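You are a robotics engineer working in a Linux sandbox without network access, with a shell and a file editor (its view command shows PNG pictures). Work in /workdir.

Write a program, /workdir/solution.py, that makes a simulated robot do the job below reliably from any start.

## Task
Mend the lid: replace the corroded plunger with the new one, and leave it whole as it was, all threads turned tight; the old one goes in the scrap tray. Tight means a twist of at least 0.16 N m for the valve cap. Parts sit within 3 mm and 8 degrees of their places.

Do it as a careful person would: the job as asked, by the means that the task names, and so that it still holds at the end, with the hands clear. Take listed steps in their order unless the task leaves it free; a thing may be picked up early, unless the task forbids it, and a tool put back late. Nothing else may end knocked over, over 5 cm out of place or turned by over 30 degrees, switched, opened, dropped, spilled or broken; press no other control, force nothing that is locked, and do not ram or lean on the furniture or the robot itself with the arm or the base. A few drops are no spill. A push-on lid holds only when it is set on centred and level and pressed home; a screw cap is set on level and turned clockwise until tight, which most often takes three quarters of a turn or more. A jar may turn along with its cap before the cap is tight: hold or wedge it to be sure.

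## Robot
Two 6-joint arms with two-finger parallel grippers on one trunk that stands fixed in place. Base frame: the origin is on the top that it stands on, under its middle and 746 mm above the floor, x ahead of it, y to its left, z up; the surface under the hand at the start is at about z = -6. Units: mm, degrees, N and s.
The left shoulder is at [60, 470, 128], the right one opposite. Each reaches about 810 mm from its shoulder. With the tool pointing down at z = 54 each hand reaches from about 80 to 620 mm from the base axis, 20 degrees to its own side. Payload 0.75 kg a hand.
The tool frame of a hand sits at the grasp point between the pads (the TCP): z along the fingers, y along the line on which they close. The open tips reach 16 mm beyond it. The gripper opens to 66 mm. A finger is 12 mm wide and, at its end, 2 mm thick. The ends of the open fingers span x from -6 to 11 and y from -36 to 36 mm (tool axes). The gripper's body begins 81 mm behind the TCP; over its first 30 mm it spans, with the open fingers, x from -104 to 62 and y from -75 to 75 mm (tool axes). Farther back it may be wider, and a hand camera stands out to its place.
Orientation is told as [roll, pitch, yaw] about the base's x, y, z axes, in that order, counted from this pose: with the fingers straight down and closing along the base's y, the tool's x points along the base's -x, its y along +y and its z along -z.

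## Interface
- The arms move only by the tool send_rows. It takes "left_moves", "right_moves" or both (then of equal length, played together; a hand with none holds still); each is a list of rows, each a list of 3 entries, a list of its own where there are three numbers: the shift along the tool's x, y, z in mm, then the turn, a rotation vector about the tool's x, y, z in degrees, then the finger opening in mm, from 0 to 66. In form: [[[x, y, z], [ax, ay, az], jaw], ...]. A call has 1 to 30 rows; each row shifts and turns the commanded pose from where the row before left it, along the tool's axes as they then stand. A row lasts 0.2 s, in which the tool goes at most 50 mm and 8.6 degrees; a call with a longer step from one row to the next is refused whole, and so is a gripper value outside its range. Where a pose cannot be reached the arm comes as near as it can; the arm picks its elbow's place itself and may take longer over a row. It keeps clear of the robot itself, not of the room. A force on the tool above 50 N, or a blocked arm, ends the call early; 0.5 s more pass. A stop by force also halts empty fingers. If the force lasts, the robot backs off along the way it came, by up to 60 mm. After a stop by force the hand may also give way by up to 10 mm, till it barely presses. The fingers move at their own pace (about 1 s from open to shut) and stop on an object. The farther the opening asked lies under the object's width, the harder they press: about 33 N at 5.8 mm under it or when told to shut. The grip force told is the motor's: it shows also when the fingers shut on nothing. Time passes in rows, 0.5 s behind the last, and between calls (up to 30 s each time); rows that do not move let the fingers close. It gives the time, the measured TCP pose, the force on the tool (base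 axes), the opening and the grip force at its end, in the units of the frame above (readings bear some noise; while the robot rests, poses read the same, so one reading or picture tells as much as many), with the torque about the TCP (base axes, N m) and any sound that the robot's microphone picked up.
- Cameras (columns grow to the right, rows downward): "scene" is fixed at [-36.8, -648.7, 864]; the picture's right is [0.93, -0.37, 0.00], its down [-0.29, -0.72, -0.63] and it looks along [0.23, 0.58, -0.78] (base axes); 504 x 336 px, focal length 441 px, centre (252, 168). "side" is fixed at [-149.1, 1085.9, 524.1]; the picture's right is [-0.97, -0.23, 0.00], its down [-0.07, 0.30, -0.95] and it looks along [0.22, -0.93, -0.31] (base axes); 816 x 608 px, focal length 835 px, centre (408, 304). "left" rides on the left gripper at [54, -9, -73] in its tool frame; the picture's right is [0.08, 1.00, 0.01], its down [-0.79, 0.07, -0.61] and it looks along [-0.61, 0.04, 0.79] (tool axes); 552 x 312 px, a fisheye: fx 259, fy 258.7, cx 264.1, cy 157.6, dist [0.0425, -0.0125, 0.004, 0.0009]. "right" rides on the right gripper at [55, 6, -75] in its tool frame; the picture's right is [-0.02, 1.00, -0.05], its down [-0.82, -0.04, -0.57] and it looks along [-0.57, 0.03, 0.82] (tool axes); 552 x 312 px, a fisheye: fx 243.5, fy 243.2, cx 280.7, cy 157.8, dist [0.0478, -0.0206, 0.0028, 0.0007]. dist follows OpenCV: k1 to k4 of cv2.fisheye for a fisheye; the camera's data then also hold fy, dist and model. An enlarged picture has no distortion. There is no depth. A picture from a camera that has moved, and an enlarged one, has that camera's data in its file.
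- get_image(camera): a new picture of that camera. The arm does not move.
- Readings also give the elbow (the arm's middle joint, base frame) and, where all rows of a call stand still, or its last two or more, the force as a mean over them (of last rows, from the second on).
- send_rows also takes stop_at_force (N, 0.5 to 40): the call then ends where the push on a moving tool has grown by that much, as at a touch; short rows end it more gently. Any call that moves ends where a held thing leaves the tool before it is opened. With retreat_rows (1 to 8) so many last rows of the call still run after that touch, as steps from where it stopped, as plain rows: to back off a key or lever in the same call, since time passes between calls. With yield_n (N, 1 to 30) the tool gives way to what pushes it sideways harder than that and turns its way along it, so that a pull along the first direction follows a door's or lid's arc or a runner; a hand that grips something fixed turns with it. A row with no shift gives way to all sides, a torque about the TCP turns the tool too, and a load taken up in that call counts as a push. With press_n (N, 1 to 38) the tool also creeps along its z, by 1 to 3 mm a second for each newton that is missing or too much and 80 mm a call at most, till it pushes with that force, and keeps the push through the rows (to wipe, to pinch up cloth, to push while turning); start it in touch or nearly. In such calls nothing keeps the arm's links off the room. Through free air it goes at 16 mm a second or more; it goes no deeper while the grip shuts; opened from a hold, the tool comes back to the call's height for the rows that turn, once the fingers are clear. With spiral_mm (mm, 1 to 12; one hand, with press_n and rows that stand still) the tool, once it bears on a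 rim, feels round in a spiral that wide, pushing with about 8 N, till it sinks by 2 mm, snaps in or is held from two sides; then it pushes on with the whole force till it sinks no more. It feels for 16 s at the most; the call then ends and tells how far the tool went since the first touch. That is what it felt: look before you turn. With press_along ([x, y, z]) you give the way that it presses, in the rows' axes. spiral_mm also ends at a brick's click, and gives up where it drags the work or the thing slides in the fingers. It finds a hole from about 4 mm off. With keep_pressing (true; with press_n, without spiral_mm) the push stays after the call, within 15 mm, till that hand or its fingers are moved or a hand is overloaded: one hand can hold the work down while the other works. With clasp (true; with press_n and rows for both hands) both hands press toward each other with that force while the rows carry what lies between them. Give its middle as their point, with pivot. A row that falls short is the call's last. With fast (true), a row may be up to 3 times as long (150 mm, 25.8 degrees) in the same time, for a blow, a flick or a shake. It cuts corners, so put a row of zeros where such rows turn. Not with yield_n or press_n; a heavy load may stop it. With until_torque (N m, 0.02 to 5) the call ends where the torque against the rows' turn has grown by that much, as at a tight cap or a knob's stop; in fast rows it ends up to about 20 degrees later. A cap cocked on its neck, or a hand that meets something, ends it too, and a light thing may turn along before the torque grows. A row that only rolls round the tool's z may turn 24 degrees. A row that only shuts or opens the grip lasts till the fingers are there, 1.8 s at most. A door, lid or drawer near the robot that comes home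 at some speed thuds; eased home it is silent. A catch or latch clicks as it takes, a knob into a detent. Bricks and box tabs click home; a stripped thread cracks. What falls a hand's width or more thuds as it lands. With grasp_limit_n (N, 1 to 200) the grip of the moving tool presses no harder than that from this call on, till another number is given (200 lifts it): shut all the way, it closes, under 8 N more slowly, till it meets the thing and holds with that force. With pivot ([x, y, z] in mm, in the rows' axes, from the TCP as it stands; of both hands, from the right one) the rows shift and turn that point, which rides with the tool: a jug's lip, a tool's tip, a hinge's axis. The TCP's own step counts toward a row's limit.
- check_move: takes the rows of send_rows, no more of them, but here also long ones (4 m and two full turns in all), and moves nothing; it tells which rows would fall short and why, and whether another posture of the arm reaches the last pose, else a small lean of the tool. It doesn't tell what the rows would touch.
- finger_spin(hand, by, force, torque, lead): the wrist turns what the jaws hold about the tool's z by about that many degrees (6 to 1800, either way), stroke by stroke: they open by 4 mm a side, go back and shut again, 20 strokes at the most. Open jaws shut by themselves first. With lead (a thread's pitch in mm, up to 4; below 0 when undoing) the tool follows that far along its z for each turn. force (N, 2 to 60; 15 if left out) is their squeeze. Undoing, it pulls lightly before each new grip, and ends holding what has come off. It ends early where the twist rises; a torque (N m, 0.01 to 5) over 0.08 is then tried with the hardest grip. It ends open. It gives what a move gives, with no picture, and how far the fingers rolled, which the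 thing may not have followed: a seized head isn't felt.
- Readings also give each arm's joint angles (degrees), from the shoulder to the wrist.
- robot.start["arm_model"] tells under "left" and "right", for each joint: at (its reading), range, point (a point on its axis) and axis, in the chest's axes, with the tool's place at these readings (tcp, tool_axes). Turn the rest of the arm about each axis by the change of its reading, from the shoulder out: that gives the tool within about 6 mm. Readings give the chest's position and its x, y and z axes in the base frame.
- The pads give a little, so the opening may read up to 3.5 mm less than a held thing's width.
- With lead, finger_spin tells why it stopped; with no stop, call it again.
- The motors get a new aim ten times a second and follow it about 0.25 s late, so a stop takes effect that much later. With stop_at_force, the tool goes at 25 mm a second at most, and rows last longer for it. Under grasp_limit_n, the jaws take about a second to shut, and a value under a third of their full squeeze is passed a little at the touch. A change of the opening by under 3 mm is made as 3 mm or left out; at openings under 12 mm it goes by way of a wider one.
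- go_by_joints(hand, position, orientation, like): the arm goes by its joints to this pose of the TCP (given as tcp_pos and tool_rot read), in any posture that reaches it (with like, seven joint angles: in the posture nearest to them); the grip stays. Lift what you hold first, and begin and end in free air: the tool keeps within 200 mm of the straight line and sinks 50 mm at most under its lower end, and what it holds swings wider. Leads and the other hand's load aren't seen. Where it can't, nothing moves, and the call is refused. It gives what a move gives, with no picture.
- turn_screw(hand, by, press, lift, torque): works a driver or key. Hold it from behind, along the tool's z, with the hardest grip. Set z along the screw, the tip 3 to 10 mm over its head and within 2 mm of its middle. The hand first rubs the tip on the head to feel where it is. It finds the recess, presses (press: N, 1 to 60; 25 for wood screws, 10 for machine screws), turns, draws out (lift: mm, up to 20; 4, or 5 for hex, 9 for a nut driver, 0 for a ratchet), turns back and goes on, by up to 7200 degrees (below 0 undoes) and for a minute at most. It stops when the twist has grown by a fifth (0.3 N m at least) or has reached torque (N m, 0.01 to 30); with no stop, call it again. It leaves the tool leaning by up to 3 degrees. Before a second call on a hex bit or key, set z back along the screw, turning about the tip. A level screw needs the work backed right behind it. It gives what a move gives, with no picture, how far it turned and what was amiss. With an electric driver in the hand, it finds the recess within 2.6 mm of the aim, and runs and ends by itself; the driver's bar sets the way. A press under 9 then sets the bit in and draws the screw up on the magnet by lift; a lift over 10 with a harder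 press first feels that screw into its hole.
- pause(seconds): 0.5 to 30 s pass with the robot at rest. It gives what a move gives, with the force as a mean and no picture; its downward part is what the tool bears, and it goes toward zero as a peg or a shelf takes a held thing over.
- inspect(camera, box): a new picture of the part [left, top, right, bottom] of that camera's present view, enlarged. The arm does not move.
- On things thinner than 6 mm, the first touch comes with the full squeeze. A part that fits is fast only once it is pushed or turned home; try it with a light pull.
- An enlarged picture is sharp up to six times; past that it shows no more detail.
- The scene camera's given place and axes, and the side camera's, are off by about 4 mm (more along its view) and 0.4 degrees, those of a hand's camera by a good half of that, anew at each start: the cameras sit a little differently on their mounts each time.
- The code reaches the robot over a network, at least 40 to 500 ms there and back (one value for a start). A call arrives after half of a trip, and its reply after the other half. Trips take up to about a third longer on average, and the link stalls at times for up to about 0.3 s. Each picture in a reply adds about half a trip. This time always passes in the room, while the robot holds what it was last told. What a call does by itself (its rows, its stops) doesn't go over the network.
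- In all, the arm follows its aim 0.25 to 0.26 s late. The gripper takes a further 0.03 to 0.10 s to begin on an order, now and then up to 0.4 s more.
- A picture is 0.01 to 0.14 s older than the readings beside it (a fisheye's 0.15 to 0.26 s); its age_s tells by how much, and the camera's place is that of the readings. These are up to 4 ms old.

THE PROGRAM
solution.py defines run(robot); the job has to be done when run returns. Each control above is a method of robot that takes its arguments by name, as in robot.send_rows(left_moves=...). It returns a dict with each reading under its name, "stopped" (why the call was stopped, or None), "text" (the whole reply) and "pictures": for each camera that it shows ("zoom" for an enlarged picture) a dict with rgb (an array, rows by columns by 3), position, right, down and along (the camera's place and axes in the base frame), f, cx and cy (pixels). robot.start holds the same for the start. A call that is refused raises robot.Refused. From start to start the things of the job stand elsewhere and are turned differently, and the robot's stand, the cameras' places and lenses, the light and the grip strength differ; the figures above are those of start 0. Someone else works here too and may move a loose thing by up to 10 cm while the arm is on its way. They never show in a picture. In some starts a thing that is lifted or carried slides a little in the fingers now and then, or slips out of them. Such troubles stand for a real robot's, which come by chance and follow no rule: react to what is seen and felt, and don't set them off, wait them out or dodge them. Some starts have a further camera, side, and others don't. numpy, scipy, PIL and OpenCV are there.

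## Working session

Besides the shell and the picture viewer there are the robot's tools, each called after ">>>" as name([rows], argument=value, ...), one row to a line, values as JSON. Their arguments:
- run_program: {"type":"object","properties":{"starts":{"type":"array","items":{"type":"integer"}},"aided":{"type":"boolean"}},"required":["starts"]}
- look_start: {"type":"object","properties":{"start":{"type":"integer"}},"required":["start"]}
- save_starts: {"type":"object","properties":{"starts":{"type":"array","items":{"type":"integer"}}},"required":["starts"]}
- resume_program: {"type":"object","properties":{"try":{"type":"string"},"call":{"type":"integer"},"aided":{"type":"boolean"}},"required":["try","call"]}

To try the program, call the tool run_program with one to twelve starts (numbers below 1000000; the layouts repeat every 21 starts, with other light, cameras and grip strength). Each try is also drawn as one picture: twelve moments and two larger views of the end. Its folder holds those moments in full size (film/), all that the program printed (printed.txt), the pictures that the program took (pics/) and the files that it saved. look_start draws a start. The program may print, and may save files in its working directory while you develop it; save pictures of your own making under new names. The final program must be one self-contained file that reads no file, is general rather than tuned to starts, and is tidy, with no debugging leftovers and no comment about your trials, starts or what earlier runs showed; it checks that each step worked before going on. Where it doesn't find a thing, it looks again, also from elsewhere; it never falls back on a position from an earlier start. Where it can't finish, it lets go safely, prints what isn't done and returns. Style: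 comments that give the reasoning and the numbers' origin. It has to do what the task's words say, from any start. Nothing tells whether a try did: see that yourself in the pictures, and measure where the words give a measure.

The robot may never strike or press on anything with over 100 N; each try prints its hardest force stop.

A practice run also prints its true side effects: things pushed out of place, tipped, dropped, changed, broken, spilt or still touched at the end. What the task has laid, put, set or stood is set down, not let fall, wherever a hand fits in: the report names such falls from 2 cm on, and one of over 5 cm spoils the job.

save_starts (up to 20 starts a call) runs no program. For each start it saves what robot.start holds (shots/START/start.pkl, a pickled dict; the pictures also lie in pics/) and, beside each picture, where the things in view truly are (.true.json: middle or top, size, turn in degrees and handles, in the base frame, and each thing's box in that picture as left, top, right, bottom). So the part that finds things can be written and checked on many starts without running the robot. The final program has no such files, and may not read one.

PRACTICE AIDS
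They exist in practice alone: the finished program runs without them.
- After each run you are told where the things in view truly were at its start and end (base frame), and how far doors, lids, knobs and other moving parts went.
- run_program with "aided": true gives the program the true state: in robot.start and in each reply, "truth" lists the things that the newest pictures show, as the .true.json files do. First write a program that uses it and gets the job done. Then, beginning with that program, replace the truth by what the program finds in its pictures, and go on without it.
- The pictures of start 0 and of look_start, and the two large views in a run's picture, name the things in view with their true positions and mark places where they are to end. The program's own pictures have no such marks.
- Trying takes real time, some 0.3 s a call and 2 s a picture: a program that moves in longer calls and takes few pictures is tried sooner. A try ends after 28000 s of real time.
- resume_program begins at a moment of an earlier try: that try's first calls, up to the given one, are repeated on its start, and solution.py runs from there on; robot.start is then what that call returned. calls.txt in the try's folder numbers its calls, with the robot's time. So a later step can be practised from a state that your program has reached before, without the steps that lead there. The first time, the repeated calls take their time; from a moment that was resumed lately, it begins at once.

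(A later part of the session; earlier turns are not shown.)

```bash
cd /workdir && cat runs/026_start3/dbg.txt | cut -c1-220 | grep -v "^[0-9]* [0-9]*s load" 
```

```text
14 19s lid_from 0.83 0.68 [180.9 -74.2 -54.4] 1.0 
15 19s tray [ 172.2 -211.    -6. ] 
25 19s find new plunger 0.54 [ 89.7 169.6  -6. ] [0.76, 0.12] 
25 19s == valve cap on the valve -> on the table 
29 33s lid_from 0.98 0.88 [161.  -32.8  -7.1] 0.92 
33 38s lid_from 0.95 0.87 [152.5 -29.3  -7.7] 0.92 
34 38s eye [-0.1  0.9  1.6] 0.83 
34 38s trued right [ 2.8 -0.4 -2.1] 139.27 [147.7 -27.3  -6.4]   T: L[145,-26,12] y-73 t0 C[155,-58,32] y-73 t0 O[155,-58,30] y-73 t0 N[91,174,6] y-53 t0 T[167,-206,5] y-85 t0
37 47s lid 0.88 0.75 valve [157.9 -57.9  31.2] yaw -70.9 rise -0.7 
44 57s grip 23.9 25.49 [ 0.4 -0.7 28.9] [ 0.  0. -1.] 
46 60s break -0.34 7.6 5.7   T: L[138,-31,12] y-57 t0 C[156,-59,32] y-56 t0 O[156,-59,30] y-57 t0
47 60s lid turned 16.69 
49 64s stroke 0.0 5.7 0.14 23.9   T: L[147,-27,12] y-74 t0 C[157,-59,32] y-73 t0 O[157,-59,30] y-74 t0
53 69s lid 0.75 0.73 valve [159.6 -58.4  31.4] yaw -71.8 rise -0.7 
64 83s settle [-0.2  1.1  1.8] 
76 97s grip 24.3 25.71 [ 0.7 -1.2 30.2] [ 0.  0. -1.] 
78 101s break -0.34 15.6 5.6   T: L[148,-27,12] y-73 t0 C[158,-59,32] y-56 t0 O[158,-59,30] y-73 t0
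79 101s lid turned 1.82 
83 109s stroke 280.0 4.9 -0.21 23.9   T: C[158,-59,33] y-135 t0 O[159,-59,30] y-73 t0
87 116s lid 0.76 0.75 valve [160.7 -57.9  31.2] yaw -71.3 rise 0.0   T: L[149,-27,12] y-73 t0
98 130s settle [-0.3  0.8  1.2] 
110 144s grip 25.1 25.78 [-0.1 -0.3 30.7] [ 0.  0. -1.] 
112 148s break -0.18 15.1 5.9   T: C[158,-59,33] y-116 t0 O[159,-58,30] y-73 t0
113 148s lid turned 1.17 
117 156s stroke 560.0 5.5 -0.16 24.7   T: L[149,-26,12] y-73 t0 C[159,-58,34] y160 t0
121 163s lid 0.75 0.77 valve [161.1 -57.8  31.4] yaw -71.3 rise 1.4   T: L[149,-27,12] y-73 t0 C[159,-59,34] y160 t0
132 177s settle [0.9 0.8 3.1] 
142 189s grip 25.1 25.58 [ 1.6  0.6 28.7] [ 0.  0. -1.] 
144 193s break -0.18 14.4 6.0   T: L[148,-27,12] y-73 t0 C[158,-59,34] y180 t0 O[157,-59,30] y-73 t0
145 193s lid turned 0.56 
149 201s stroke 840.0 6.2 -0.18 25.1   T: L[149,-26,12] y-73 t0 C[158,-58,35] y100 t0 O[158,-58,30] y-73 t0
153 208s lid 0.76 0.76 valve [161.2 -57.1  31.1] yaw -71.3 rise 2.8   T: C[158,-58,36] y101 t0
164 222s settle [ 0.3 -0.2  3.4] 
165 224s grip 23.9 25.74 [-0.4 -1.3 32.5] [ 0.  0. -1.] 
167 228s break -0.22 15.7 6.0   T: L[150,-26,12] y-72 t0 C[160,-57,36] y121 t1 O[160,-58,30] y-72 t0
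171 236s stroke 1120.0 4.6 -0.18 23.9   T: C[160,-57,36] y43 t0
176 243s == valve cap in a hand -> on the table 
176 243s spot for valve cap 2.03 (array([244.8, -99.2,  24.7]), 93.43494882292201) -2.02 
194 267s touch [0.1 0.5 0.2]   T: L[150,-27,12] y-72 t0 C[243,-99,9] y-89 t0 O[161,-58,30] y-72 t0
198 274s spot valve cap 0.51 [245.5 -99.9   9.6] [0. 0. 1.] level -6.4 
198 274s == corroded plunger on the valve -> in the scrap tray 
203 280s lid 0.9 0.86 valve [163.6 -58.6  31. ] yaw -70.4 rise 0.0 
209 288s grip 11.4 12.94 [ 2.7  0.3 33. ] [-0. -0. -1.] 
213 292s == corroded plunger in a hand -> in the scrap tray 
217 298s tray [ 174.3 -208.1   -6.4]   T: L[151,-29,12] y-72 t0 O[168,-213,79] y-72 t0
232 315s touch [0.1 0.6 0.3]   T: O[171,-207,10] y-72 t0
236 320s spot corroded plunger 0.85 [ 175.2 -208.2   10.3] [0. 0. 1.] level -6.4   T: O[171,-208,10] y-72 t0
237 320s in tray [ 170.9 -190.5   -6.4] [ 175.2 -208.2   10.3] 1.0 36 
237 320s == new plunger on the table -> on the valve 
237 320s plan 1.1 left 0.0 0.0 
245 335s lid_from 0.96 0.6 [161.1 -36.4  -3. ] 0.93 
249 340s lid_from 0.97 0.63 [155.2 -35.   -4.4] 0.93 
250 340s eye [-0.6  0.2 -0.3] 0.86 
250 340s trued left [ 2.2  1.  -0.6] 139.01 [149.9 -33.2  -4.1] 
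253 347s spot new plunger 0.24 [127.5 212.    2.4] [ 0. -1. -0.] level -4.1   T: N[49,255,0] y28 t90
253 347s PRINT Trying again: the new plunger is not where it was 
255 351s == new plunger not found -> on the valve 
271 358s find new plunger 0.61 [ 38.5 264.7   0.5] [0.87] 
271 358s == new plunger on the table -> on the valve 
271 358s plan 19.9 left -62.59 0.0 
274 370s spot new plunger 0.48 [ 49.7 251.7   0.9] [ 0.4 -0.9 -0. ] level -4.1 
275 370s plan 7.7 left -63.86 0.0 
277 373s spot new plunger 0.51 [ 49.1 251.7   1.2] [ 0.4 -0.9 -0. ] level -4.1 
290 389s grip 11.4 12.78 [21.8  2.5  9.3] [-1.  0.  0.] 
292 392s == new plunger in a hand -> on the valve 
292 392s spot for new plunger 2.92 (array([217.4,  65.1,  11.9]), -213.07822140604085) -0.09 
315 424s touch [-0.3 -0.2 -1.3]   T: N[227,64,0] y-117 t91
319 430s spot new plunger 0.68 [225.6  59.8   1. ] [-0.8  0.5 -0. ] level -4.1   T: N[227,64,0] y-122 t90
319 430s == new plunger on the table -> on the valve 
319 430s plan 6.1 left 146.95 0.0 
321 431s spot new plunger 0.68 [226.   60.1   1. ] [-0.8  0.5 -0. ] level -4.1 
322 431s plan 5.1 left 326.82 50.0 
327 445s spot new plunger 0.68 [215.4  56.5   1.9] [-0.8  0.5 -0. ] level -4.1 
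327 445s plan 8.9 left 327.32 50.0 
329 448s spot new plunger 0.76 [213.9  56.9   2.6] [-0.8  0.5 -0. ] level -4.1 
346 468s grip 11.4 12.85 [-6.6 -3.6 23.9] [ 0.6  0.  -0.8] 
348 470s == new plunger in a hand -> on the valve 
348 470s spot for new plunger 2.81 (array([235.5,  46. ,  20.4]), -211.7210508019973) -39.21 
370 506s touch [ 1.6 -1.2  0.7]   T: N[257,48,6] y-15 t1
374 511s spot new plunger 0.9 [248.4  38.5   9.6] [-0.  0.  1.] level -4.1   T: N[257,47,6] y-15 t0
374 511s == new plunger on the table -> on the valve 
374 511s plan 5.6 left 225.0 0.0 
379 521s spot new plunger 0.68 [256.8  43.1   7.7] [-0. -0.  1.] level -4.1 
380 521s plan 3.0 left 225.0 0.0 
382 524s spot new plunger 0.65 [256.3  43.3   7.5] [0. 0. 1.] level -4.1 
389 534s grip 11.4 12.96 [ 3.2  0.5 29.2] [-0. -0. -1.] 
391 536s == new plunger in a hand -> on the valve 
395 542s lid 0.97 0.7 valve [160.  -65.1  32.7] yaw -73.6 rise 0.0   T: N[163,-61,65] y49 t0
397 544s lid 0.96 0.75 valve [159.8 -65.5  33.1] yaw -73.8 rise 0.0   T: N[162,-59,54] y49 t1
405 554s aligned [-0.1  0.3 -0.5]   T: N[162,-61,47] y49 t0
423 574s down [ 0.  -1.2 -0.6]   T: L[152,-30,12] y-72 t0 N[162,-62,30] y49 t1
430 587s lid 0.9 0.65 valve [159.9 -67.1  33.1] yaw -73.7 rise 0.0   T: N[162,-62,30] y49 t0
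430 587s lid 0.9 0.82 valve [159.9 -67.1  33.1] yaw -73.6 rise 0.0 
430 587s == valve cap on the table -> on the valve 
430 587s plan 4.4 right 60.0 0.0 
438 606s spot valve cap 0.74 [ 245.2 -100.1    9.6] [-0.  0.  1.] level -6.4 
439 606s plan 4.5 right 45.0 0.0 
441 609s spot valve cap 0.73 [244.9 -99.8   9.6] [-0.  0.  1.] level -6.4 
442 609s plan 3.6 right 45.0 0.0 
444 611s spot valve cap 0.64 [244.8 -99.9   9.6] [-0.  0.  1.] level -6.4 
451 621s grip 24.7 25.41 [ 2.8  0.6 29.9] [ 0.  0. -1.] 
453 623s == valve cap in a hand -> on the valve 
457 629s lid 0.89 0.93 valve [165.4 -62.1  31.1] yaw -70.3 rise 0.0   T: C[158,-65,83] y-25 t1
459 631s lid 0.88 0.91 valve [165.4 -62.1  31.1] yaw -70.2 rise 0.0   T: C[163,-62,72] y-25 t0
471 645s aligned [0.  0.5 0. ]   T: C[162,-61,61] y-25 t1
491 668s down [-0.2  1.9  3.1]   T: L[152,-28,12] y-71 t0 C[163,-60,36] y-27 t0 N[163,-59,30] y50 t0
495 673s lid 0.89 0.48 valve [165.8 -59.9  31.4] yaw -69.4 rise 0.0 
495 673s lid 0.89 0.87 valve [165.7 -59.9  31.4] yaw -69.5 rise 2.8 
499 681s lid 0.97 0.89 valve [165.6 -59.6  31.4] yaw -69.8 rise 2.8 
505 689s settle [-1.2 -0.2  0.1] 
514 700s settle [1.  0.6 0.9] 
527 715s grip 24.7 25.57 [ 1.2 -1.4 29.2] [ 0. -0. -1.] 
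529 724s turn -71 0.16 0.07 None [165.1 -60.3  49. ]   T: L[153,-30,12] y-71 t0 C[164,-61,35] y-96 t0 N[164,-61,30] y50 t0
530 728s turn -1 0.16 0.09 None [166.8 -59.8  48.4]   T: C[164,-61,35] y-168 t0
531 733s turn 68 0.16 0.14 None [167.9 -60.9  48. ]   T: C[164,-61,35] y122 t0
532 737s turn 130 0.16 0.14 None [167.1 -62.2  47.7]   T: C[164,-61,34] y60 t0
536 743s lid 0.78 0.91 valve [166.8 -61.3  31.3] yaw -69.4 rise 2.1   T: L[153,-31,12] y-71 t0 C[164,-62,34] y60 t0 N[164,-62,30] y50 t0
546 756s settle [-0.1  0.8  0.9] 
562 775s grip 24.7 25.6 [-0.3 -0.6 30. ] [ 0. -0. -1.] 
564 783s turn -71 0.11 0.08 None [167.  -62.4  49. ]   T: C[164,-62,34] y-9 t0 N[165,-62,30] y50 t0
565 787s turn -1 0.11 0.13 None [166.7 -62.7  47.4]   T: L[154,-31,12] y-71 t0 C[164,-62,34] y-72 t0
566 792s turn 69 0.11 0.07 None [165.9 -62.1  46.7]   T: C[165,-62,34] y-141 t0
567 796s turn 130 0.11 0.06 None [166.5 -61.6  46.2]   T: C[165,-63,33] y158 t0
571 802s lid 0.78 0.91 valve [167.7 -62.6  31.4] yaw -69.4 rise 0.7   T: L[154,-32,12] y-71 t0 N[165,-63,30] y50 t0
587 822s grip 25.1 25.61 [-0.7 -0.  30.5] [ 0. -0. -1.] 
589 830s turn -71 0.12 0.14 None [168.1 -63.3  48.6]   T: C[165,-63,33] y88 t0
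590 835s turn -1 0.12 0.09 None [167.6 -63.1  48. ]   T: L[154,-31,12] y-71 t0 C[165,-63,33] y17 t0 N[165,-62,30] y50 t0
591 839s turn 69 0.12 0.11 None [167.4 -62.6  47.3]   T: L[155,-31,12] y-71 t0 C[165,-63,33] y-53 t0 N[166,-62,30] y50 t0
592 843s turn 130 0.12 0.09 None [167.6 -62.2  46.9]   T: C[165,-63,32] y-115 t0
596 850s lid 0.85 0.9 valve [168.4 -61.8  31.6] yaw -69.4 rise -0.7   T: C[166,-63,32] y-115 t0
612 870s grip 24.3 25.63 [ 0.6  0.7 30.4] [ 0. -0. -1.] 
614 880s turn -70 0.09 0.23 None [167.4 -61.5  47. ]   T: C[166,-62,32] y179 t0
615 887s turn 0 0.09 0.19 None [167.8 -61.2  46.5]   T: L[181,-33,12] y-119 t0 C[165,-62,32] y111 t0 N[166,-62,30] y2 t0
616 895s turn 70 0.09 0.26 None [168.  -62.6  45.8]   T: L[198,-68,12] y172 t0 C[165,-63,32] y42 t0 N[165,-63,30] y-67 t0
627 908s felt [0.2 0.2 0.2 0.2 0.3 0.3 0.2 0.2 0.2 0.3] True   T: L[195,-79,12] y149 t0 C[167,-62,32] y19 t0 O[170,-210,10] y-73 t0 N[166,-62,30] y-91 t0 T[167,-208,5] y-86 t0
633 919s PRINT Trying again: the lid is not where it was 
639 925s lid_from 0.95 0.92 [199.2 -80.4  -5.3] 0.93 
642 933s lid 0.9 0.36 valve [169.6 -63.2  31.5] yaw 150.3 rise 0.0   T: L[195,-80,12] y148 t0 C[167,-63,32] y18 t0 O[170,-211,10] y-74 t0 N[167,-63,30] y-91 t0 T[167,-210,5] y-87 t0
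642 933s lid 0.9 0.8 valve [169.5 -62.9  31.1] yaw 149.9 rise 0.7 
647 945s lid 0.95 0.84 valve [170.  -62.7  31.6] yaw 149.9 rise 0.0 
658 960s grip 25.1 25.46 [ 1.6 -3.  27.4] [ 0.  0. -1.] 
660 965s !! stopped in row 7 (right hand): the torque grew by the amount asked; the commanded pose is now the measured one 
660 965s turn -117 0.14 -0.2 stopped in row 7 (right hand): the torque grew by the amount asked; the commanded pose is now the measured one [170.3 -66.2  43.6]   T: L[194,-88,12] y140 t0 C[169,-67,32] y10 t0 O[170,-218,1
671 979s felt [0.2 0.2 0.1 0.2 0.2 0.2 0.1 0.1 0.3 0.2] False   T: L[184,-95,12] y118 t0 C[169,-66,32] y-12 t0 O[169,-224,10] y-78 t0 N[169,-66,30] y-121 t0 T[165,-222,5] y-91 t0
672 979s lid turned -30.97 
678 988s lid 0.69 0.81 valve [171.3 -66.5  31.2] yaw 151.0 rise -0.7   T: L[197,-84,12] y149 t0 C[168,-67,32] y20 t0 N[168,-67,30] y-90 t0
694 1008s grip 25.1 25.83 [-0.   0.1 29.1] [ 0. -0. -1.] 
696 1012s !! stopped in row 7 (right hand): the torque grew by the amount asked; the commanded pose is now the measured one 
696 1012s turn -119 0.11 -0.25 stopped in row 7 (right hand): the torque grew by the amount asked; the commanded pose is now the measured one [171.8 -68.8  40.6]   T: L[196,-89,12] y144 t0 C[169,-69,32] y14 t0 N[169,-69,
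700 1018s felt [0.2 0.3 0.3] True   T: L[196,-89,12] y142 t0 C[169,-69,32] y12 t0 N[169,-69,30] y-97 t0
707 1032s lid 0.9 0.34 valve [171.9 -69.2  31.9] yaw 144.4 rise 0.0   T: N[169,-68,30] y-97 t0
707 1032s lid 0.9 0.79 valve [172.1 -68.6  31.7] yaw 143.5 rise -0.7 
707 1032s PRINT Done: the new plunger is in, the valve cap is tight, and the corroded plunger is in the scrap tray. 
711 1040s END 99 pics, cpu 37 
```

```bash
cd /workdir && cat src/20_arm.py src/40_hand.py
```

```text
class Arm:
    """One arm: its kinematics, and moves that allow for its soft, sticky joints."""

    JOINTS = [0, 1, 3, 4, 5, 6]          # the third of the seven listed joints is fixed
    # Measured: each joint trails its command by this many degrees before it slides ...
    BAND = np.array([0.35, 0.6, 0.35, 0.12, 0.15, 0.12])
    # ... and beyond that acts as a spring of this many N m per radian.
    SPRING = np.array([48.0, 134.0, 190.0, 48.0, 40.0, 30.0])
    STILL = (np.zeros(3), np.zeros(3))

    def __init__(self, robot, hand):
        self.robot, self.hand = robot, hand
        self.sign = 1.0 if hand == "right" else -1.0   # the left arm counts its first and last joint the other way
        model = robot.start["arm_model"][hand]
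        chest = np.array(robot.start["chest position"])
        self.q_model = np.array(model["at"])[self.JOINTS]
        self.points = np.array(model["point"])[self.JOINTS] + chest
        self.axes = unit(np.array(model["axis"])[self.JOINTS])
        self.limits = np.array(model["range"])[self.JOINTS]
        self.tcp_model = np.array(model["tcp"]) + chest
        self.rot_model = Rotation.from_matrix(np.array(model["tool_axes"]).T).as_matrix()
        self.shoulder = self.points[1]
        self.bias = np.zeros(6)          # sag of each joint under its command, learnt on the way
        self.lead = np.zeros(6)          # how far each joint's command is put ahead for its friction
        self.skew = np.zeros(3)          # true minus read angle about the three wrist axes
        self.note(robot.start)
        self.aim = (self.pos, self.rot_read)
        self.yaw, self.lean = self.attitude()          # as last asked for
        self.jaw = OPEN

    def forward(self, q):
        """TCP, tool axes and Jacobian (mm and degrees per degree) at the joint angles q."""
        rot, shift, axes, points = np.eye(3), np.zeros(3), [], []
        for axis, point, angle in zip(self.axes, self.points, q - self.q_model):
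            axes.append(rot @ axis)
            points.append(rot @ point + shift)
            step = turn(axis * angle)
            shift = shift + rot @ (point - step @ point)
            rot = rot @ step
        pos, axes = rot @ self.tcp_model + shift, np.array(axes)
        jacobian = np.vstack([np.radians(np.cross(axes, pos - np.array(points)).T), axes.T])
        return pos, rot @ self.rot_model, jacobian

    def inverse(self, pos, rot, q):
        q = np.array(q, float)
        for _ in range(30):
            at, axes, jacobian = self.forward(q)
            miss = np.r_[pos - at, turn_of(rot @ axes.T)]
            if abs(miss).max() < 2e-3:
                break
            step = np.linalg.solve(jacobian.T @ jacobian + 1e-4 * np.eye(6), jacobian.T @ miss)
            q += step * min(1.0, 20.0 / abs(step).max())
        return q

    def correction(self, q):
        """Rotation from the tool's axes as read to the true ones."""
        return turn(self.forward(q)[2][3:, 3:] @ self.skew)

    def note(self, reply):
        hand = self.hand
        self.pos = np.array(reply[hand + "_tcp_pos"], float)
        self.rot_read = Rotation.from_euler("xyz", reply[hand + "_tool_rot"], degrees=True).as_matrix() @ TOOL_DOWN
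        self.q = self.inverse(self.pos, self.rot_read, np.array(reply[hand + "_joint angles"])[self.JOINTS])
        self.width = reply[hand + "_gripper_width"]
        self.force = np.array(reply[hand + "_contact_force"])
        self.twist = reply[hand + "_moment"][2]

    @property
    def rot(self):
        return self.correction(self.q) @ self.rot_read

    def attitude(self):
        """Yaw and lean as they truly are."""
        return bearing(self.rot[:, 1]) - 90.0, lean_for(self.rot[2])

    def azimuth(self, pos):
        return bearing(pos - self.shoulder)

    def roll(self, pos, yaw):
        """How far the wrist is turned from its middle, clockwise as seen from above."""
        return wrap(self.azimuth(pos) - yaw)

    def posture(self, pos, yaw, lean, q):
        """Joint angles near q that truly give this pose, or None if it is out of reach."""
        for _ in range(2):
            q = self.inverse(pos, self.correction(q).T @ tool_axes(yaw, lean), q)
        fine = norm(self.forward(q)[0] - pos) < 0.5 and (self.limits[:, 0] < q).all() and (q < self.limits[:, 1]).all()
        return q if fine else None

    def reaches(self, pos, yaw=None, lean=0.0):
        """Whether the pose is in easy reach: elbow and wrist not stretched straight, and the roll off its stops."""
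        yaw = self.azimuth(pos) if yaw is None else yaw
        wrist = pos - 200.0 * tool_axes(yaw, lean)[:, 2]
        if not 180 < norm(wrist - self.shoulder) < 600 or abs(self.roll(pos, yaw)) > 155:   # the arm is 606 long
            return False
        q = self.posture(pos, yaw, lean, np.array([self.sign * self.azimuth(wrist), 20, 90, 0, 70,
                                                   self.sign * self.roll(pos, yaw)]))
        return q is not None and abs(q[3]) < 100 and 25 < q[4] < 120 and abs(q[5]) < 165

    def play(self, rows, **options):
        """Send rows and keep track of the commanded pose. Returns why the arm stopped, if it did."""
        for first in range(0, len(rows), 30):
            part = rows[first:first + 30]
            moves = [[list(map(float, s)), list(map(float, t)), float(self.jaw)] for s, t in part]
            reply = self.robot.send_rows(**{self.hand + "_moves": moves}, **options)
            self.note(reply)
            if reply["stopped"] or "now the measured one" in reply["text"] or "out of reach" in reply["text"]:
                self.aim = (self.pos, self.rot_read)   # the robot goes on from where it is
                return reply["stopped"] or "it fell short"
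            for shift, twist in part:
                self.aim = (self.aim[0] + self.aim[1] @ shift, self.aim[1] @ turn(twist))
        return None

    def command(self, joints):
        """Lead the commanded pose through these joint angles, and rest till a picture would be sharp."""
        rows, (pos, rot) = [], self.aim
        for q in joints:
            to, axes, _ = self.forward(q)
            twist = turn_of(rot.T @ axes)
            count = int(max(norm(to - pos) / 49.0, norm(twist) / 8.5)) + 1   # a row's limits
            rows += [((rot @ turn(twist * i / count)).T @ (to - pos) / count, twist / count) for i in range(count)]
            pos, rot = to, axes
        stopped = self.play(rows + [self.STILL])
        if stopped:
            raise Trouble(f"the {self.hand} arm stopped: {stopped}")

    def glide(self, pos, yaw=None, lean=None, step=30.0, detour=None):
        """Go straight to pos, step mm a row, to within about 3 mm. Each joint's command leads by its friction
        band, so that the tool keeps to the line."""
        pos, begin, (yaw_now, lean_now) = np.array(pos, float), self.q, self.attitude()
        yaw, lean = self.yaw if yaw is None else yaw, self.lean if lean is None else lean
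        roll_now, roll = self.roll(self.pos, yaw_now), self.roll(pos, yaw)
        count = int(max(norm(pos - self.pos) / step, abs(roll - roll_now) / 7.0, abs(lean - lean_now) / 4.0)) + 1
        path, q = [], self.q
        for t in np.arange(1, count + 1) / count:
            point = self.pos + t * (pos - self.pos)
            point = detour(point) if detour else point
            then = self.posture(point, self.azimuth(point) - roll_now - t * (roll - roll_now),
                                lean_now + t * (lean - lean_now), q)
            if then is None:
                raise Trouble(f"the {self.hand} arm does not reach {point.round()}")
            self.lead = 0.9 * self.BAND * np.where(abs(then - q) * count > 0.04, np.sign(then - q), 0.0)
            path.append(then + self.bias + self.lead)
            q = then
        self.yaw, self.lean = yaw, lean
        self.command(path)
        slid = (self.q - begin) * np.sign(self.lead) > 0.5
        self.bias = np.where(slid, np.clip(self.bias + 0.7 * (q - self.q), -3.0, 3.0), self.bias)

    def shift(self, by):
        self.command([self.inverse(self.aim[0] + by, self.aim[1], self.q)])

    def nudge(self, pos, drop):
        """Sink by about drop, and steer towards the plumb line through pos.

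        The robot follows small turns only in jumps of half a degree, so this is a pure shift. And the elbow
        must not turn back through its friction band: it bends as the tool sinks, and two to three times as
        fast as the tool comes in towards the shoulder."""
        out = heading(self.azimuth(pos))
        across = self.forward(self.q)[2][:3, 0]   # mm per degree of the first joint
        reach, swing = np.clip(0.7 * (pos - self.pos) @ out, -drop / 2, drop / 3), (pos - self.pos) @ unit(across)
        lead = 0.9 * self.BAND[0] * np.sign(swing) if abs(swing) > 0.4 else self.lead[0]
        self.shift(reach * out - (drop + 1.5 * min(reach, 0.0)) * UP
                   + swing * unit(across) * (swing * lead > 0) + 0.85 * (lead - self.lead[0]) * across)
        self.lead[0] = lead

    def settle(self, pos, yaw=None, lean=None, within=0.8):
        """Come down onto pos from 12 mm above it, which leaves room to steer out what a glide is off."""
        for _ in range(3):
            self.glide(pos + 12.0 * UP + heading(self.azimuth(pos)), yaw, lean, step=10.0)
            for _ in range(10):
                if self.pos[2] > pos[2] + 1.0:
                    self.nudge(pos, np.clip(self.pos[2] - pos[2], 1.5, 3.5))
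            dbg('settle', self.pos - pos, quiet=norm((self.pos - pos) * FLAT) < within and abs(self.pos - pos)[2] < 2)
            if norm((self.pos - pos) * FLAT) < within:
                break
            within += 0.2

    def lower(self, pos):
        """Sink to pos. Returns True if something holds the tool up: 6 mm of command, which in free air
        bring it down by 2 mm at least, then only make so soft an arm bear down with about 3 N."""
        heights = [np.inf, np.inf, self.pos[2]]
        while self.pos[2] > pos[2]:
            self.nudge((pos + self.pos) / 2 if heights[-2] - heights[-1] > 0.5 else self.pos, 2.0)
            heights.append(self.pos[2])
            if heights[-4] - heights[-1] < 1.0:
                self.shift(5.0 * UP)
                return True
        return False

    def spin(self, angle, step=23.0, **options):
        """Roll the wrist clockwise, step degrees a row. Returns why it stopped, if it did."""
        count = int(abs(angle) / step) + 1
        stopped = self.play([(np.zeros(3), UP * angle / count)] * count, **options)
        self.yaw = self.attitude()[0]
        return stopped

    def fingers(self, opening):
        self.jaw = opening
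        self.play([self.STILL] * 3)

    def push(self, force):
        """Bear straight down with this force: wind each joint's spring by the torque that it needs."""
        torque = np.degrees(self.forward(self.q)[2][2]) / 1000.0 * -force
        now = self.inverse(*self.aim, self.q)
        then = self.q + self.bias + np.degrees(torque / self.SPRING)
        self.command([now + t * (then - now) for t in (0.25, 0.5, 0.75, 1.0)])


def enlarge(robot, camera, view, point, radius):
    """An enlarged picture of what lies within radius of a point, as far as the camera's field goes."""
    point = np.asarray(point, float)
    half = int(min(view.focal[0] * np.arctan(radius / norm(point - view.eye)), view.size[1] / 2))
    middle = np.clip(view.project(point), half, view.size - half).astype(int)
    return robot.inspect(camera=camera, box=np.r_[middle - half, middle + half].tolist())["pictures"]["zoom"]


class FixedCamera:
    def __init__(self, robot, name):
        self.robot, self.name, self.whole = robot, name, View(robot.start["pictures"][name])

    def look(self, point=None, radius=None):
        if point is None:
            return View(self.robot.get_image(camera=self.name)["pictures"][self.name])
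        return View(enlarge(self.robot, self.name, self.whole, point, radius))


def round_trunk(point):
    """The nearest point at which the gripper, 110 wide at its bracket, can turn freely beside the trunk's pole."""
    pole = np.array([-30.0, 0.0, point[2]])   # it leans back: this is where it is at the gripper's height
    return pole + unit(point - pole) * max(norm(point - pole), 155.0)


class Hand(Arm):
    """An arm with its camera, and with what it holds."""

    def __init__(self, robot, hand):
        super().__init__(robot, hand)
        self.lens = robot.start["pictures"][hand]
        self.eye_told = self.rot_read.T @ (self.lens["position"] - self.pos)
        self.eye_axes = self.rot_read.T @ camera_axes(self.lens)
        self.eye = self.eye_told         # in the tool's axes; find_eye() puts it right
        self.level = MIDDLE[2]           # the table's height as this arm reads it
        self.trued = False               # whether skew, eye and level have been measured
        self.held = None                 # the held part's pose in the tool's axes

    def snap(self, point=None, radius=None):
        """A picture: the whole fisheye, or enlarged round a point that is given in the tool's axes."""
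        if point is None:
            return self.robot.get_image(camera=self.hand)["pictures"][self.hand]
        return enlarge(self.robot, self.hand, View(self.lens, self.eye, self.eye_axes), point, radius)

    def find_eye(self):
        """The camera sits some millimetres off its given place: measure it against the open fingers."""
        view = View(self.snap([3, 0, 10], 48), self.eye_told, self.eye_axes)
        fingers = Pose(finger_edges(self.width), np.zeros(3), np.eye(3), 1.0)
        fingers = fingers.search(view, grid((9, 1), (8, 1), (10, 2)), 1.0)[1].fit(view, [3, 3, 3, 0, 0, 0])
        dbg('eye', fingers.pos, fingers.score(view), pic=(view, fingers))
        if fingers.score(view) > 0.5:
            self.eye = self.eye_told - fingers.pos

    def view_from(self, picture, pos, rot):
        """The picture as taken with the tool at pos and rot, with the fingers blanked out."""
        view = View(picture, pos + rot @ self.eye, rot @ self.eye_axes)
        for side in (-1, 1):
            view.hide(pos + np.vstack([finger(side, self.width, back) for back in (0, 70)]) @ rot.T)
        return view

    def view_of(self, picture):
        read = camera_axes(picture) @ self.eye_axes.T   # a picture tells the tool's pose finer than the readings do
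        pos, rot = picture["position"] - read @ self.eye_told, self.correction(self.q) @ read
        view = self.view_from(picture, pos, rot)
        if self.held:
            view.hide(self.held.carried(pos, rot).hull())
        return view

    def look(self, point=None, radius=None):
        return self.view_of(self.snap(None if point is None else (point - self.pos) @ self.rot, radius))

    def over(self, pos):
        """The point above pos from which a held part (34 below the TCP) passes over the lid (62 high)."""
        return pos * FLAT + max(pos[2], self.level + 108.0) * UP

    def serves(self, pos, yaw=None, lean=0.0):
        return self.reaches(self.over(pos), yaw) and (
            not lean or self.reaches(pos, yaw, lean) and self.reaches(self.over(pos), yaw, lean))

    def travel(self, pos, yaw, lean=0.0):
        """Go up, across with the tool upright and clear of the trunk, and down to pos."""
        pos = np.array(pos, float)
        if norm((pos - self.pos) * FLAT) > 25 or abs(wrap(yaw - self.yaw)) > 20 or abs(lean - self.lean) > 15:
            leave, arrive = self.over(self.pos), self.over(pos)
            legs = [(leave, self.yaw, self.lean, None), (leave, self.yaw, 0.0, None),
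                    (round_trunk(leave), self.yaw, 0.0, None), (round_trunk(arrive), yaw, 0.0, round_trunk),
                    (arrive, yaw, 0.0, None), (arrive, yaw, lean, None)]
            last = self.pos
            for point, to_yaw, to_lean, detour in legs:
                if norm(point - last) > 3 or to_yaw != self.yaw or to_lean != self.lean:
                    self.glide(point, to_yaw, to_lean, detour=detour)
                    last = point
        self.glide(pos, yaw, lean, step=15.0)

    def park(self):
        """Beside the arm's own foot, out of the other arm's way and high over the pot."""
        pos = np.array([240.0, -420.0 * self.sign, 250.0])
        if norm(self.pos - pos) > 20:
            self.glide(self.over(self.pos))
            self.travel([min(self.pos[0], 200.0), self.pos[1], self.pos[2]], self.yaw)   # back from the leaflet
            self.travel(pos, 0.0)

    def grip(self, pose):
        """Shut the fingers on the part that stands at pose."""
        self.fingers(0.0)
        self.held = pose.carried(-self.pos @ self.rot, self.rot.T)
        across = np.ptp(self.held.hull()[:, 1])
        dbg('grip', self.width, across, self.held.pos, self.held.rot[:, 2])
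        if not 0.4 * across < self.width < across + 3:
            raise Trouble("the fingers missed the part")
        if abs(self.held.rot[1, 2]) < 0.7:   # the flat pads centre a round part and turn it into their plane
            axis, middle = self.held.rot[:, 2], self.held.middle()
            self.held = self.held.nudged([0, -middle[1], 0], np.degrees(np.cross(axis, unit(axis * [1, 0, 1]))), middle)

    def check_load(self):
        """See how the part now sits in the fingers: it may have slid or swung between the pads."""
        if self.width < 4:
            raise Trouble("the part slipped out of the fingers")
        middle = self.held.middle()
        view = self.view_from(self.snap(middle, 32), np.zeros(3), np.eye(3))
        found = []
        for swing in range(-30, 31, 6):
            score, pose = self.held.nudged(0, [0, swing, 0], middle).search(view, grid((6, 0.6), (1.2, 0.6), (8, 0.8)), 0.5)
            found.append((score - 0.003 * abs(swing) - 0.01 * norm(pose.middle() - middle), pose))
        pose = best(found)[1].fit(view, [1, 1, 1, 1, 2, 0])
        dbg('load', self.held.pos, '->', pose.pos, np.degrees(pose.rot[:2, 2]), round(pose.score(view, 3), 2), np.round([f[0] for f in found], 2), pic=(view, pose))
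        if pose.score(view, 3) > 0.3:
            self.held = pose

    def release(self):
        self.fingers(min(self.width + 18.0, OPEN))
        self.held = None
```

```bash
cd /workdir && cat runs/026_start5/dbg.txt | cut -c1-200 | grep -E "break|turn|felt|PRINT|stroke|grip|tray" ; cat dev/calls.py; cat dev/tail.py; cat dev/build.sh
```

```text
15 19s tray [ 141.5 -189.4   -6. ] 
43 57s grip 28.8 29.91 [ 0.9 -0.4 33.5] [ 0.  0. -1.] 
45 61s break -0.2 11.4 6.0   T: L[186,-20,20] y-52 t0 C[210,-51,45] y-104 t0 O[210,-51,41] y-52 t0
46 61s lid turned 1.1 
50 69s stroke 280.0 6.4 -0.2 28.1   T: L[186,-21,20] y-52 t0 C[210,-51,46] y-178 t0
64 90s grip 29.3 29.91 [ 1.9 -1.1 34.4] [ 0.  0. -1.] 
66 93s break -0.17 8.4 6.0   T: L[187,-22,20] y-52 t0 C[211,-52,46] y-159 t0
67 93s lid turned 1.55   T: C[211,-52,46] y-158 t0
71 102s stroke 560.0 6.2 -0.21 28.8   T: L[186,-23,20] y-51 t0 C[211,-53,47] y118 t0 O[210,-53,41] y-51 t0
86 124s grip 29.5 30.09 [ 0.2 -0.2 34.5] [ 0.  0. -1.] 
88 127s break -0.22 8.2 6.0   T: C[211,-53,47] y137 t0
92 135s stroke 840.0 6.3 -0.13 29.4   T: L[187,-23,20] y-51 t0 C[211,-53,49] y58 t0
108 158s grip 28.6 30.11 [ 0.2 -0.7 34.4] [ 0.  0. -1.] 
110 162s break -0.19 7.9 6.0   T: C[212,-53,49] y80 t1 O[212,-53,41] y-51 t0
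114 170s stroke 1120.0 5.7 -0.16 28.1   T: C[211,-53,49] y2 t2
144 212s == corroded plunger on the valve -> in the scrap tray 
155 226s grip 13.6 14.95 [ 2.8  0.2 35.8] [ 0. -0. -1.] 
159 231s == corroded plunger in a hand -> in the scrap tray 
163 236s tray [ 141.6 -196.7   -1. ]   T: L[187,-26,20] y-52 t0 O[144,-198,84] y-52 t0
183 261s in tray [ 135.9 -188.8   -1. ] [ 143.5 -195.1   17.7] 1.0 36 
199 288s PRINT Trying again: the new plunger is not where it was 
240 344s grip 13.6 17.0 [-7.4  4.7 27.9] [ 0.6 -0.2 -0.8] 
284 420s grip 13.4 15.16 [ 2.2  0.3 33.2] [-0. -0. -1.] 
342 502s grip 29.4 29.54 [ 2.5  0.1 31.6] [ 0. -0. -1.] 
397 572s grip 28.7 29.54 [ 2.5 -1.6 30.6] [ 0.  0. -1.] 
399 582s turn -71 0.11 0.1 None [207.6 -52.8  60.5]   T: L[187,-28,20] y-53 t0 C[211,-59,48] y-145 t0 N[211,-60,41] y-128 t0
400 586s turn -1 0.11 0.13 None [208.2 -53.8  60.1]   T: L[186,-30,20] y-54 t0 C[209,-61,48] y145 t0 N[210,-61,41] y-129 t0
401 590s turn 69 0.11 0.13 None [209.1 -55.1  60. ]   T: L[186,-29,20] y-54 t0 C[209,-61,48] y74 t0 N[209,-61,41] y-129 t0
402 595s turn 130 0.11 0.17 None [208.6 -55.3  59.6]   T: L[186,-28,20] y-54 t0 C[209,-59,47] y13 t0 N[210,-59,41] y-129 t0
420 620s grip 29.4 29.56 [ 0.2 -2.3 33.7] [ 0.  0. -1.] 
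422 628s turn -72 0.13 0.21 None [209.  -57.4  63. ]   T: L[188,-31,20] y-54 t0 C[210,-62,47] y-56 t0 N[211,-63,41] y-130 t0
423 632s turn -2 0.13 0.18 None [208.8 -57.3  62.6]   T: L[188,-30,20] y-54 t0 C[211,-62,47] y-127 t0 N[211,-62,41] y-130 t0
424 637s turn 68 0.13 0.16 None [209.  -57.6  62.3]   T: L[189,-31,20] y-55 t0 C[211,-63,47] y164 t0 N[212,-63,41] y-130 t0
425 641s turn 130 0.13 0.11 None [208.9 -57.7  61.9]   T: C[211,-63,46] y101 t0 N[212,-64,41] y-131 t0
443 666s grip 28.1 29.66 [ 0.2 -1.2 34.8] [ 0. -0. -1.] 
445 676s turn -71 0.15 0.11 None [210.4 -60.   63.2]   T: L[190,-33,20] y-55 t0 C[212,-65,46] y31 t0 N[212,-65,41] y-131 t0
446 683s turn -2 0.15 0.19 None [210.1 -59.6  62.6]   T: L[190,-32,20] y-56 t0 C[212,-64,46] y-38 t0 N[213,-65,41] y-131 t0
447 687s turn 68 0.15 0.17 None [211.1 -60.5  62.2]   T: L[192,-33,20] y-57 t0 C[213,-66,45] y-108 t0 N[214,-66,41] y-132 t0
448 691s turn 130 0.15 0.08 None [211.5 -60.5  61.8]   T: L[193,-33,20] y-57 t0 C[214,-66,45] y-170 t0 N[214,-66,41] y-133 t0
468 719s grip 29.4 29.87 [ 0.7 -0.7 33.5] [ 0. -0. -1.] 
470 727s turn -72 0.15 0.21 None [212.1 -63.6  60.8]   T: L[194,-35,20] y-58 t0 C[214,-68,45] y121 t0 N[215,-69,41] y-133 t0
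471 732s turn -2 0.15 0.17 None [212.3 -63.5  60.2]   T: C[214,-68,44] y50 t0
472 736s turn 68 0.15 0.17 None [212.9 -64.   59.5]   T: L[195,-36,20] y-59 t0 C[215,-69,44] y-20 t0 N[215,-69,41] y-134 t0
473 740s turn 130 0.15 0.13 None [212.9 -64.2  59.2]   T: C[215,-69,44] y-83 t0 N[215,-70,41] y-134 t0
493 768s grip 28.3 29.72 [ 1.  -2.1 32.9] [ 0. -0. -1.] 
495 776s turn -72 0.14 0.19 None [213.8 -67.   58.8]   T: L[196,-39,20] y-59 t0 C[216,-72,44] y-150 t0 N[217,-73,41] y-135 t0
496 780s turn -1 0.14 0.19 None [213.9 -66.9  58.5]   T: L[221,-34,20] y-97 t0 C[216,-72,43] y140 t0 N[216,-73,41] y-172 t0
497 785s turn 68 0.14 0.21 None [214.2 -67.5  58.3]   T: L[253,-61,20] y-163 t0 C[216,-73,43] y72 t0 N[215,-73,41] y121 t0
498 789s turn 130 0.14 0.24 None [214.7 -67.6  57.6]   T: L[244,-100,20] y135 t0 C[217,-72,43] y10 t0 O[142,-202,17] y-50 t0 N[216,-72,41] y60 t0 T[134,-200,10] y-91 t0
502 795s PRINT Trying again: the lid is not where it was 
527 841s grip 29.4 29.6 [-0.  -0.5 33.2] [ 0. -0. -1.] 
529 850s turn -72 0.15 0.35 None [216.5 -68.4  58.9]   T: L[210,-111,20] y78 t0 C[218,-73,43] y-58 t0 O[117,-209,17] y-34 t0 N[217,-74,41] y3 t0 T[109,-209,10] y-75 t0
540 863s felt [0.1 0.1 0.1 0.1 0.2 0.1 0.1 0.1 0.2 0.1] False   T: L[199,-106,20] y59 t0 C[219,-73,43] y-79 t0 O[112,-210,17] y-31 t0 N[218,-73,41] y-16 t0 T[104,-211,10] y-72 t0
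541 863s PRINT Trying again: the lid is not where it was 
564 899s grip 28.1 29.82 [ 1.1 -1.8 31.3] [ 0.  0. -1.] 
566 908s turn -72 0.14 0.31 None [217.9 -70.3  57. ]   T: L[182,-70,20] y-9 t0 C[221,-76,43] y-148 t0 O[108,-210,17] y-28 t0 N[220,-76,41] y-85 t0 T[101,-212,10] y-69 t0
577 922s felt [0.1 0.1 0.1 0.1 0.1 0.2 0.1 0.1 0.1 0.1] False   T: L[188,-56,20] y-33 t0 C[220,-77,43] y-171 t0 N[221,-77,41] y-108 t0
578 922s PRINT Trying again: the lid is not where it was 
587 938s PRINT Not done: the valve cap does not come tight. 
592 950s PRINT the valve cap is on the valve; the corroded plunger is in the scrap tray; the new plunger is on the valve; the cap has not been tightened. 
import pickle,sys,glob,numpy as np
np.set_printoptions(precision=1,suppress=True)
a=sys.argv[1]; d=sorted(glob.glob(f'/workdir/runs/{a}' if '_' in a else f'/workdir/runs/*_start{a}'))[-1]
L=pickle.load(open(d+'/calls.pkl','rb'))
for r in sys.argv[2:]:
  lo,hi=map(int,r.split('-'))
  for i in range(lo,hi+1):
    n,k,o=L[i-1]
    if n!='send_rows': continue
    h='left' if 'left_moves' in k else 'right'; m=k[h+'_moves']
    print(i,o['time'],h[0],len(m),np.sum([x[0] for x in m],0),np.sum([x[1] for x in m],0),round(m[-1][2]),'|',np.array(o[h+'_tcp_pos']),np.array(o[h+'_tool_rot']),'F',np.array(o[h+'_contact_force']),o[h+'_moment'][2],'w',o[h+'_gripper_width'],o[h+'_grasp_force'],o['stopped'] or '')


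import pickle as _pk, os as _os, traceback as _tb, time as _time
np.set_printoptions(precision=1, suppress=True, linewidth=220)
_G = {}
class Spy:
    def __init__(s, r):
        s.r = r; s.start = r.start; s.Refused = r.Refused; s.truth = {}; s.n = 0; s.t = 0; s.np = 0; s.fresh = False; s.log = []
        s._t(r.start)
    def _t(s, o):
        for t in o.get('truth', []) or []: s.truth[t['name']] = t
    def __getattr__(s, n):
        f = getattr(s.r, n)
        def g(**k):
            o = f(**k); s.n += 1; s._t(o); s.t = o.get('time', s.t); s.np += bool(o.get('pictures'))
            s.log.append((n, k, {a: b for a, b in o.items() if a != 'pictures'}))
            x = [l for l in o['text'].split('\n') if not l.startswith(('left_', 'right_', 'chest', 'time', 'left joints', 'right joints'))] if n == 'send_rows' else []
            if x: dbg('!!', ' / '.join(x)[:220])
            return o
        return g
def dbg(*a, pic=None, truth=False, quiet=False):
    s = _G['spy']; f = _G['f']
    t = ''
    if truth and s.truth:
        T = {k: '%s%s y%d t%d' % (k, np.array(s.truth[n]['centre']).astype(int).tolist(), s.truth[n]['yaw'], s.truth[n]['tilt']) for k, n in (('L', 'aluminium cooker lid'), ('C', 'valve cap'), ('O', 'corroded plunger'), ('N', 'new plunger'), ('T', 'scrap tray')) if n in s.truth}
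        t = ' '.join(v.replace(', ', ',') for k, v in T.items() if _G.get(k) != v); _G.update(T); t = t and '  T: ' + t
    if not quiet: print(s.n, '%.0fs' % s.t, *[round(float(x), 2) if isinstance(x, (float, np.floating)) else x for x in a], t, file=f); f.flush()
    if pic:
        v = pic[0]
        _G['pics'].append((s.n, a[0], cv2.imencode('.png', v.rgb)[1], cv2.imencode('.png', v.clear)[1], v.eye, v.axes, v.focal, v.centre, v.bend,
                           [p and (p.shape.pieces, p.shape.rings, p.shape.lines, p.pos, p.rot, p.scale) for p in pic[1:]], dict(s.truth)))
_run = run
_print = print
def print(*a, **k):
    _print(*a, **k)
    if 'file' not in k: dbg('PRINT', *a)
def run(robot):
    s = _G['spy'] = Spy(robot); _G['f'] = open('dbg.txt', 'w'); _G['pics'] = []; t = _time.process_time()
    _pk.dump({k: v for k, v in robot.start.items()}, open('start.pkl', 'wb'))
    try: _run(s)
    except Exception: print(_tb.format_exc()[-900:])
    finally:
        dbg('END', s.np, 'pics, cpu', round(_time.process_time() - t), truth=True)
        _pk.dump(_G['pics'], open('pics.pkl', 'wb')); _pk.dump(s.log, open('calls.pkl', 'wb'))
#!/bin/bash
cd /workdir
if [ "$1" = final ]; then cat src/*.py | grep -v '^ *dbg(' > solution.py; else cat src/*.py $1 dev/tail.py > solution.py; fi
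python -c "import ast;ast.parse(open('/workdir/solution.py').read())"; wc -l solution.py
```

```bash
cd /workdir && cat src/35_shapes.py; python dev/calls.py 026_start2 439-456 515-520
```

```text
def finger(side, opening, back):
    """The four corners of a finger's cross-section, back mm behind its tip, in the tool's axes.
    The numbers are a fit of straight edges to pictures of the fingers."""
    front, rear = 8.57 + 0.2 * back, -1.24 - 0.348 * back
    inner, outer = opening / 2 + 0.093 * back, opening / 2 + 1.3 + 0.447 * back
    return np.array([[x, side * y, TIP - back] for x, y in ((front, outer), (front, inner), (rear, inner), (rear, outer))])


def finger_edges(opening):
    ends = [(finger(side, opening, 0), finger(side, opening, 28)) for side in (-1, 1)]
    return Shape([], [], [line for tip, back in ends
                          for line in ((tip[0], back[0]), (tip[1], tip[2]), (tip[2], back[2]))])


def hand_balls(opening):
    """Balls (x, y, z, radius) in the tool's axes that cover the fingers, their rails, the bracket, camera and wrist."""
    half = [(3 - 0.07 * back, opening / 2 + 1 + 0.27 * back, TIP - back, 4 + 0.2 * back) for back in (4, 14, 28, 50)]
    half += [(0, 55, -95, 22), (-80, 14, -102, 26), (52, 0, -80, 12), (0, 0, -130, 40), (0, 0, -200, 45)]
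    return np.vstack([half, np.array(half) * [1, -1, 1, 1]])


# The parts as measured in close pictures, for a lid 150 mm across; all of them scale with the lid.
# Heights count from each part's foot, and the lid's x points from its middle to the valve.
PLUNGER = Shape([(0, [(3, 0), (4.5, 3), (4.5, 14), (7, 14.01), (7, 26), (6, 27)])],
                [(0, 3, 0), (0, 4.5, 5.6), (0, 7, 14), (0, 7, 26), (0, 6, 27)])
CAP = Shape([(0, [(13, 0), (13, 12), (13.75, 12.01), (13.75, 30), (12, 33)])],
            [(0, 8.3, 0), (0, 13, 0), (0, 12, 33), (0, 1.8, 33)])
RIM = Shape([], [(0, 75.2, 4)])
VALVE_X, SEAT_TOP, NUT_TOP = 36.0, 40.0, 25.0
NUT = 13.6 * heading(np.arange(30.0, 400.0, 60.0)) + [VALVE_X, 0, NUT_TOP]
LID = RIM + Shape([(0, [(75.2, 0), (75.2, 4), (66, 10), (52, 15.5), (36, 19), (0, 21)]),        # dome
                   (0, [(11, 21), (11, 25)]),                                                   # boss
                   (-36, [(11, 29), (11, 43), (9, 45.8)]),                                      # vent weight
                   (VALVE_X, [(11.7, 19), (11.7, NUT_TOP), (8, 25.01), (8, 39), (7, SEAT_TOP)])],  # seat
                  [(0, 11, 25), (0, 6.9, 25), (-36, 9, 45.8)], zip(NUT, NUT[1:]))
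SEAT_MOUTH = Shape([], [(VALVE_X, 7.1, SEAT_TOP), (VALVE_X, 5.8, SEAT_TOP)])

# Weights of the log tones of red, green and blue that bring out each colour.
BRASS, VERDIGRIS, RED = (0.0, 1.0, -1.0), (-1.0, 1.0, 0.0), (1.0, -1.0, 0.0)
VALVE, TABLE, TRAY, HELD, LOST = "on the valve", "on the table", "in the scrap tray", "in a hand", "not found"


class Part:
    """A loose part. On the valve its foot enters at the height mouth, and comes to rest at the height home."""

    def __init__(self, name, shape, tint, mouth, home, place):
        self.name, self.shape, self.tint = name, shape, np.array(tint, np.float32)
        self.mouth, self.home, self.place = mouth, home, place
        self.radius, self.height = shape.pieces[0][1].max(0)
        self.top = Shape(shape.pieces, [ring for ring in shape.rings if ring[2] == self.height])
        self.rise = 0.0                         # how far it stands above its home
        self.opening = 2 * self.radius + 28.0   # of the fingers that come to take it
        self.pose = None                        # where it was last seen off the valve
        self.vain = []                          # where a closer look did not find it

    def tcp_for(self, pose, yaw, lean):
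        """Where the TCP goes to take the part 6 mm from its top, or from its foot if that is up. The fingertips
        then reach nearly one radius beyond that point, which is as far as they can when it lies on the table."""
        point = pose.at(UP * (6.0 if pose.rot[2, 2] < -0.7 else self.height - 6.0))
        return point - tool_axes(yaw, lean) @ [2.5 + 0.06 * lean, 0.0, TIP + 2.0 - self.radius * pose.scale]


439 648.7 r 3 [0. 0. 0.] [0. 0. 0.] 0 | [193.5  20.   49.3] [   1.6    2.4 -143.6] F [2.7 3.6 0.7] 0.1 w 26.6 32.1 
440 650.5 r 5 [-1.4  3.8 13.7] [-1.2 -1.3 -0.2] 0 | [193.6  20.2  49.3] [   1.5    2.4 -143.6] F [ 0.3 -1.8  8.7] -0.04 w 26.6 31.9 
441 657.2 r 18 [0. 0. 0.] [ 0.  0. 70.] 0 | [193.6  20.5  49. ] [ -1.7   2.6 146.9] F [-1.2 -1.5  6.7] 0.11 w 26.8 32.0 
442 662.3 r 18 [0. 0. 0.] [ 0.  0. 70.] 0 | [194.1  20.2  48.7] [-3.  -0.8 77.2] F [ 0.8 -2.9  6.8] 0.2 w 26.6 32.6 
443 667.8 r 18 [0. 0. 0.] [ 0.  0. 70.] 0 | [193.9  20.4  48.4] [-0.2 -3.1  7.3] F [2.7 6.9 9.4] 0.24 w 26.6 32.0 
444 671.7 r 16 [0. 0. 0.] [ 0.   0.  61.1] 0 | [193.7  20.6  48.2] [  2.6  -1.6 -53.9] F [2.4 6.6 9.3] 0.28 w 26.8 31.9 
445 673.5 r 5 [0.4 0.5 1.1] [-0.2 -0.  -0.9] 0 | [193.7  20.6  48.2] [  2.6  -1.6 -53.9] F [0.  0.1 9.2] -0.01 w 26.8 32.1 
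446 674.6 r 2 [0. 0. 0.] [0.  0.  2.5] 0 | [193.7  20.5  48.2] [  2.6  -1.6 -55.9] F [-0.7 -3.5  7.9] 0.26 w 26.8 32.1 
447 675.7 r 2 [0. 0. 0.] [0.  0.  2.5] 0 | [193.8  20.5  48.2] [  2.7  -1.5 -58.2] F [-0.6 -4.7  7.7] 0.26 w 26.8 31.9 
448 676.8 r 2 [0. 0. 0.] [0.  0.  2.5] 0 | [193.9  20.4  48.2] [  2.8  -1.4 -60.7] F [ 0.  -2.4  7.5] 0.24 w 26.8 31.6 
449 677.9 r 2 [0. 0. 0.] [0.  0.  2.5] 0 | [194.1  20.3  48.2] [  2.8  -1.3 -63.2] F [-0.1 -2.3  7.2] 0.25 w 26.8 32.0 
450 679.1 r 2 [0. 0. 0.] [0.  0.  2.5] 0 | [194.2  20.2  48.2] [  2.9  -1.2 -65.8] F [-0.2 -4.1  7.4] 0.24 w 26.8 32.0 
451 680.2 r 2 [0. 0. 0.] [0.  0.  2.5] 0 | [194.3  21.2  47.8] [  3.   -0.8 -68. ] F [ 2.9  8.6 11.9] 0.28 w 26.8 32.0 
452 681.3 r 2 [0. 0. 0.] [0.  0.  2.5] 0 | [194.4  21.2  47.8] [  3.1  -0.7 -70.6] F [1.5 6.3 9.6] 0.25 w 26.8 32.3 
453 682.4 r 2 [0. 0. 0.] [0.  0.  2.5] 0 | [194.5  21.3  47.8] [  3.2  -0.5 -73.4] F [2.6 5.3 9.8] 0.21 w 26.8 31.6 
454 683.5 r 2 [0. 0. 0.] [0.  0.  2.5] 0 | [194.6  21.3  47.8] [  3.2  -0.4 -75.8] F [1.2 1.9 9.9] 0.24 w 26.8 31.7 
455 684.7 r 2 [0. 0. 0.] [0.  0.  2.5] 0 | [194.7  21.2  47.8] [  3.2  -0.3 -78.2] F [1.6 5.5 9.4] 0.23 w 26.8 32.4 
515 784.0 r 3 [0. 0. 0.] [0. 0. 0.] 0 | [198.   20.5  48.6] [   2.     1.9 -144. ] F [ 2.7 10.1 -0.8] 0.1 w 27.4 32.0 
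516 785.7 r 5 [-5.7  3.1 25.1] [-2.1 -2.5 -0.3] 0 | [198.4  20.6  48.4] [   2.1    1.8 -144. ] F [-2.  -7.3 13.4] -0.1 w 27.4 31.6 
517 792.9 r 18 [0. 0. 0.] [ 0.  0. 70.] 0 | [198.4  21.4  47.2] [ -1.    2.6 146.9] F [ 0.6  1.4 14.1] 0.24 w 26.6 32.3 
518 797.2 r 18 [0. 0. 0.] [ 0.  0. 70.] 0 | [198.5  21.2  47. ] [-2.8  0.  76.9] F [ 0.4 -0.5 13.3] 0.29 w 26.6 32.3 
519 798.9 r 5 [-0.8 -0.3  1.6] [ 0.   0.1 -0.9] 0 | [198.5  21.3  47. ] [-2.7  0.2 76.8] F [ 1.1  5.9 17.8] -0.05 w 26.6 32.2 
520 800.0 r 2 [0. 0. 0.] [0.  0.  2.5] 0 | [198.9  21.8  47. ] [-2.8  0.  75.2] F [-0.3 -6.6 13. ] 0.27 w 26.6 31.9 
```

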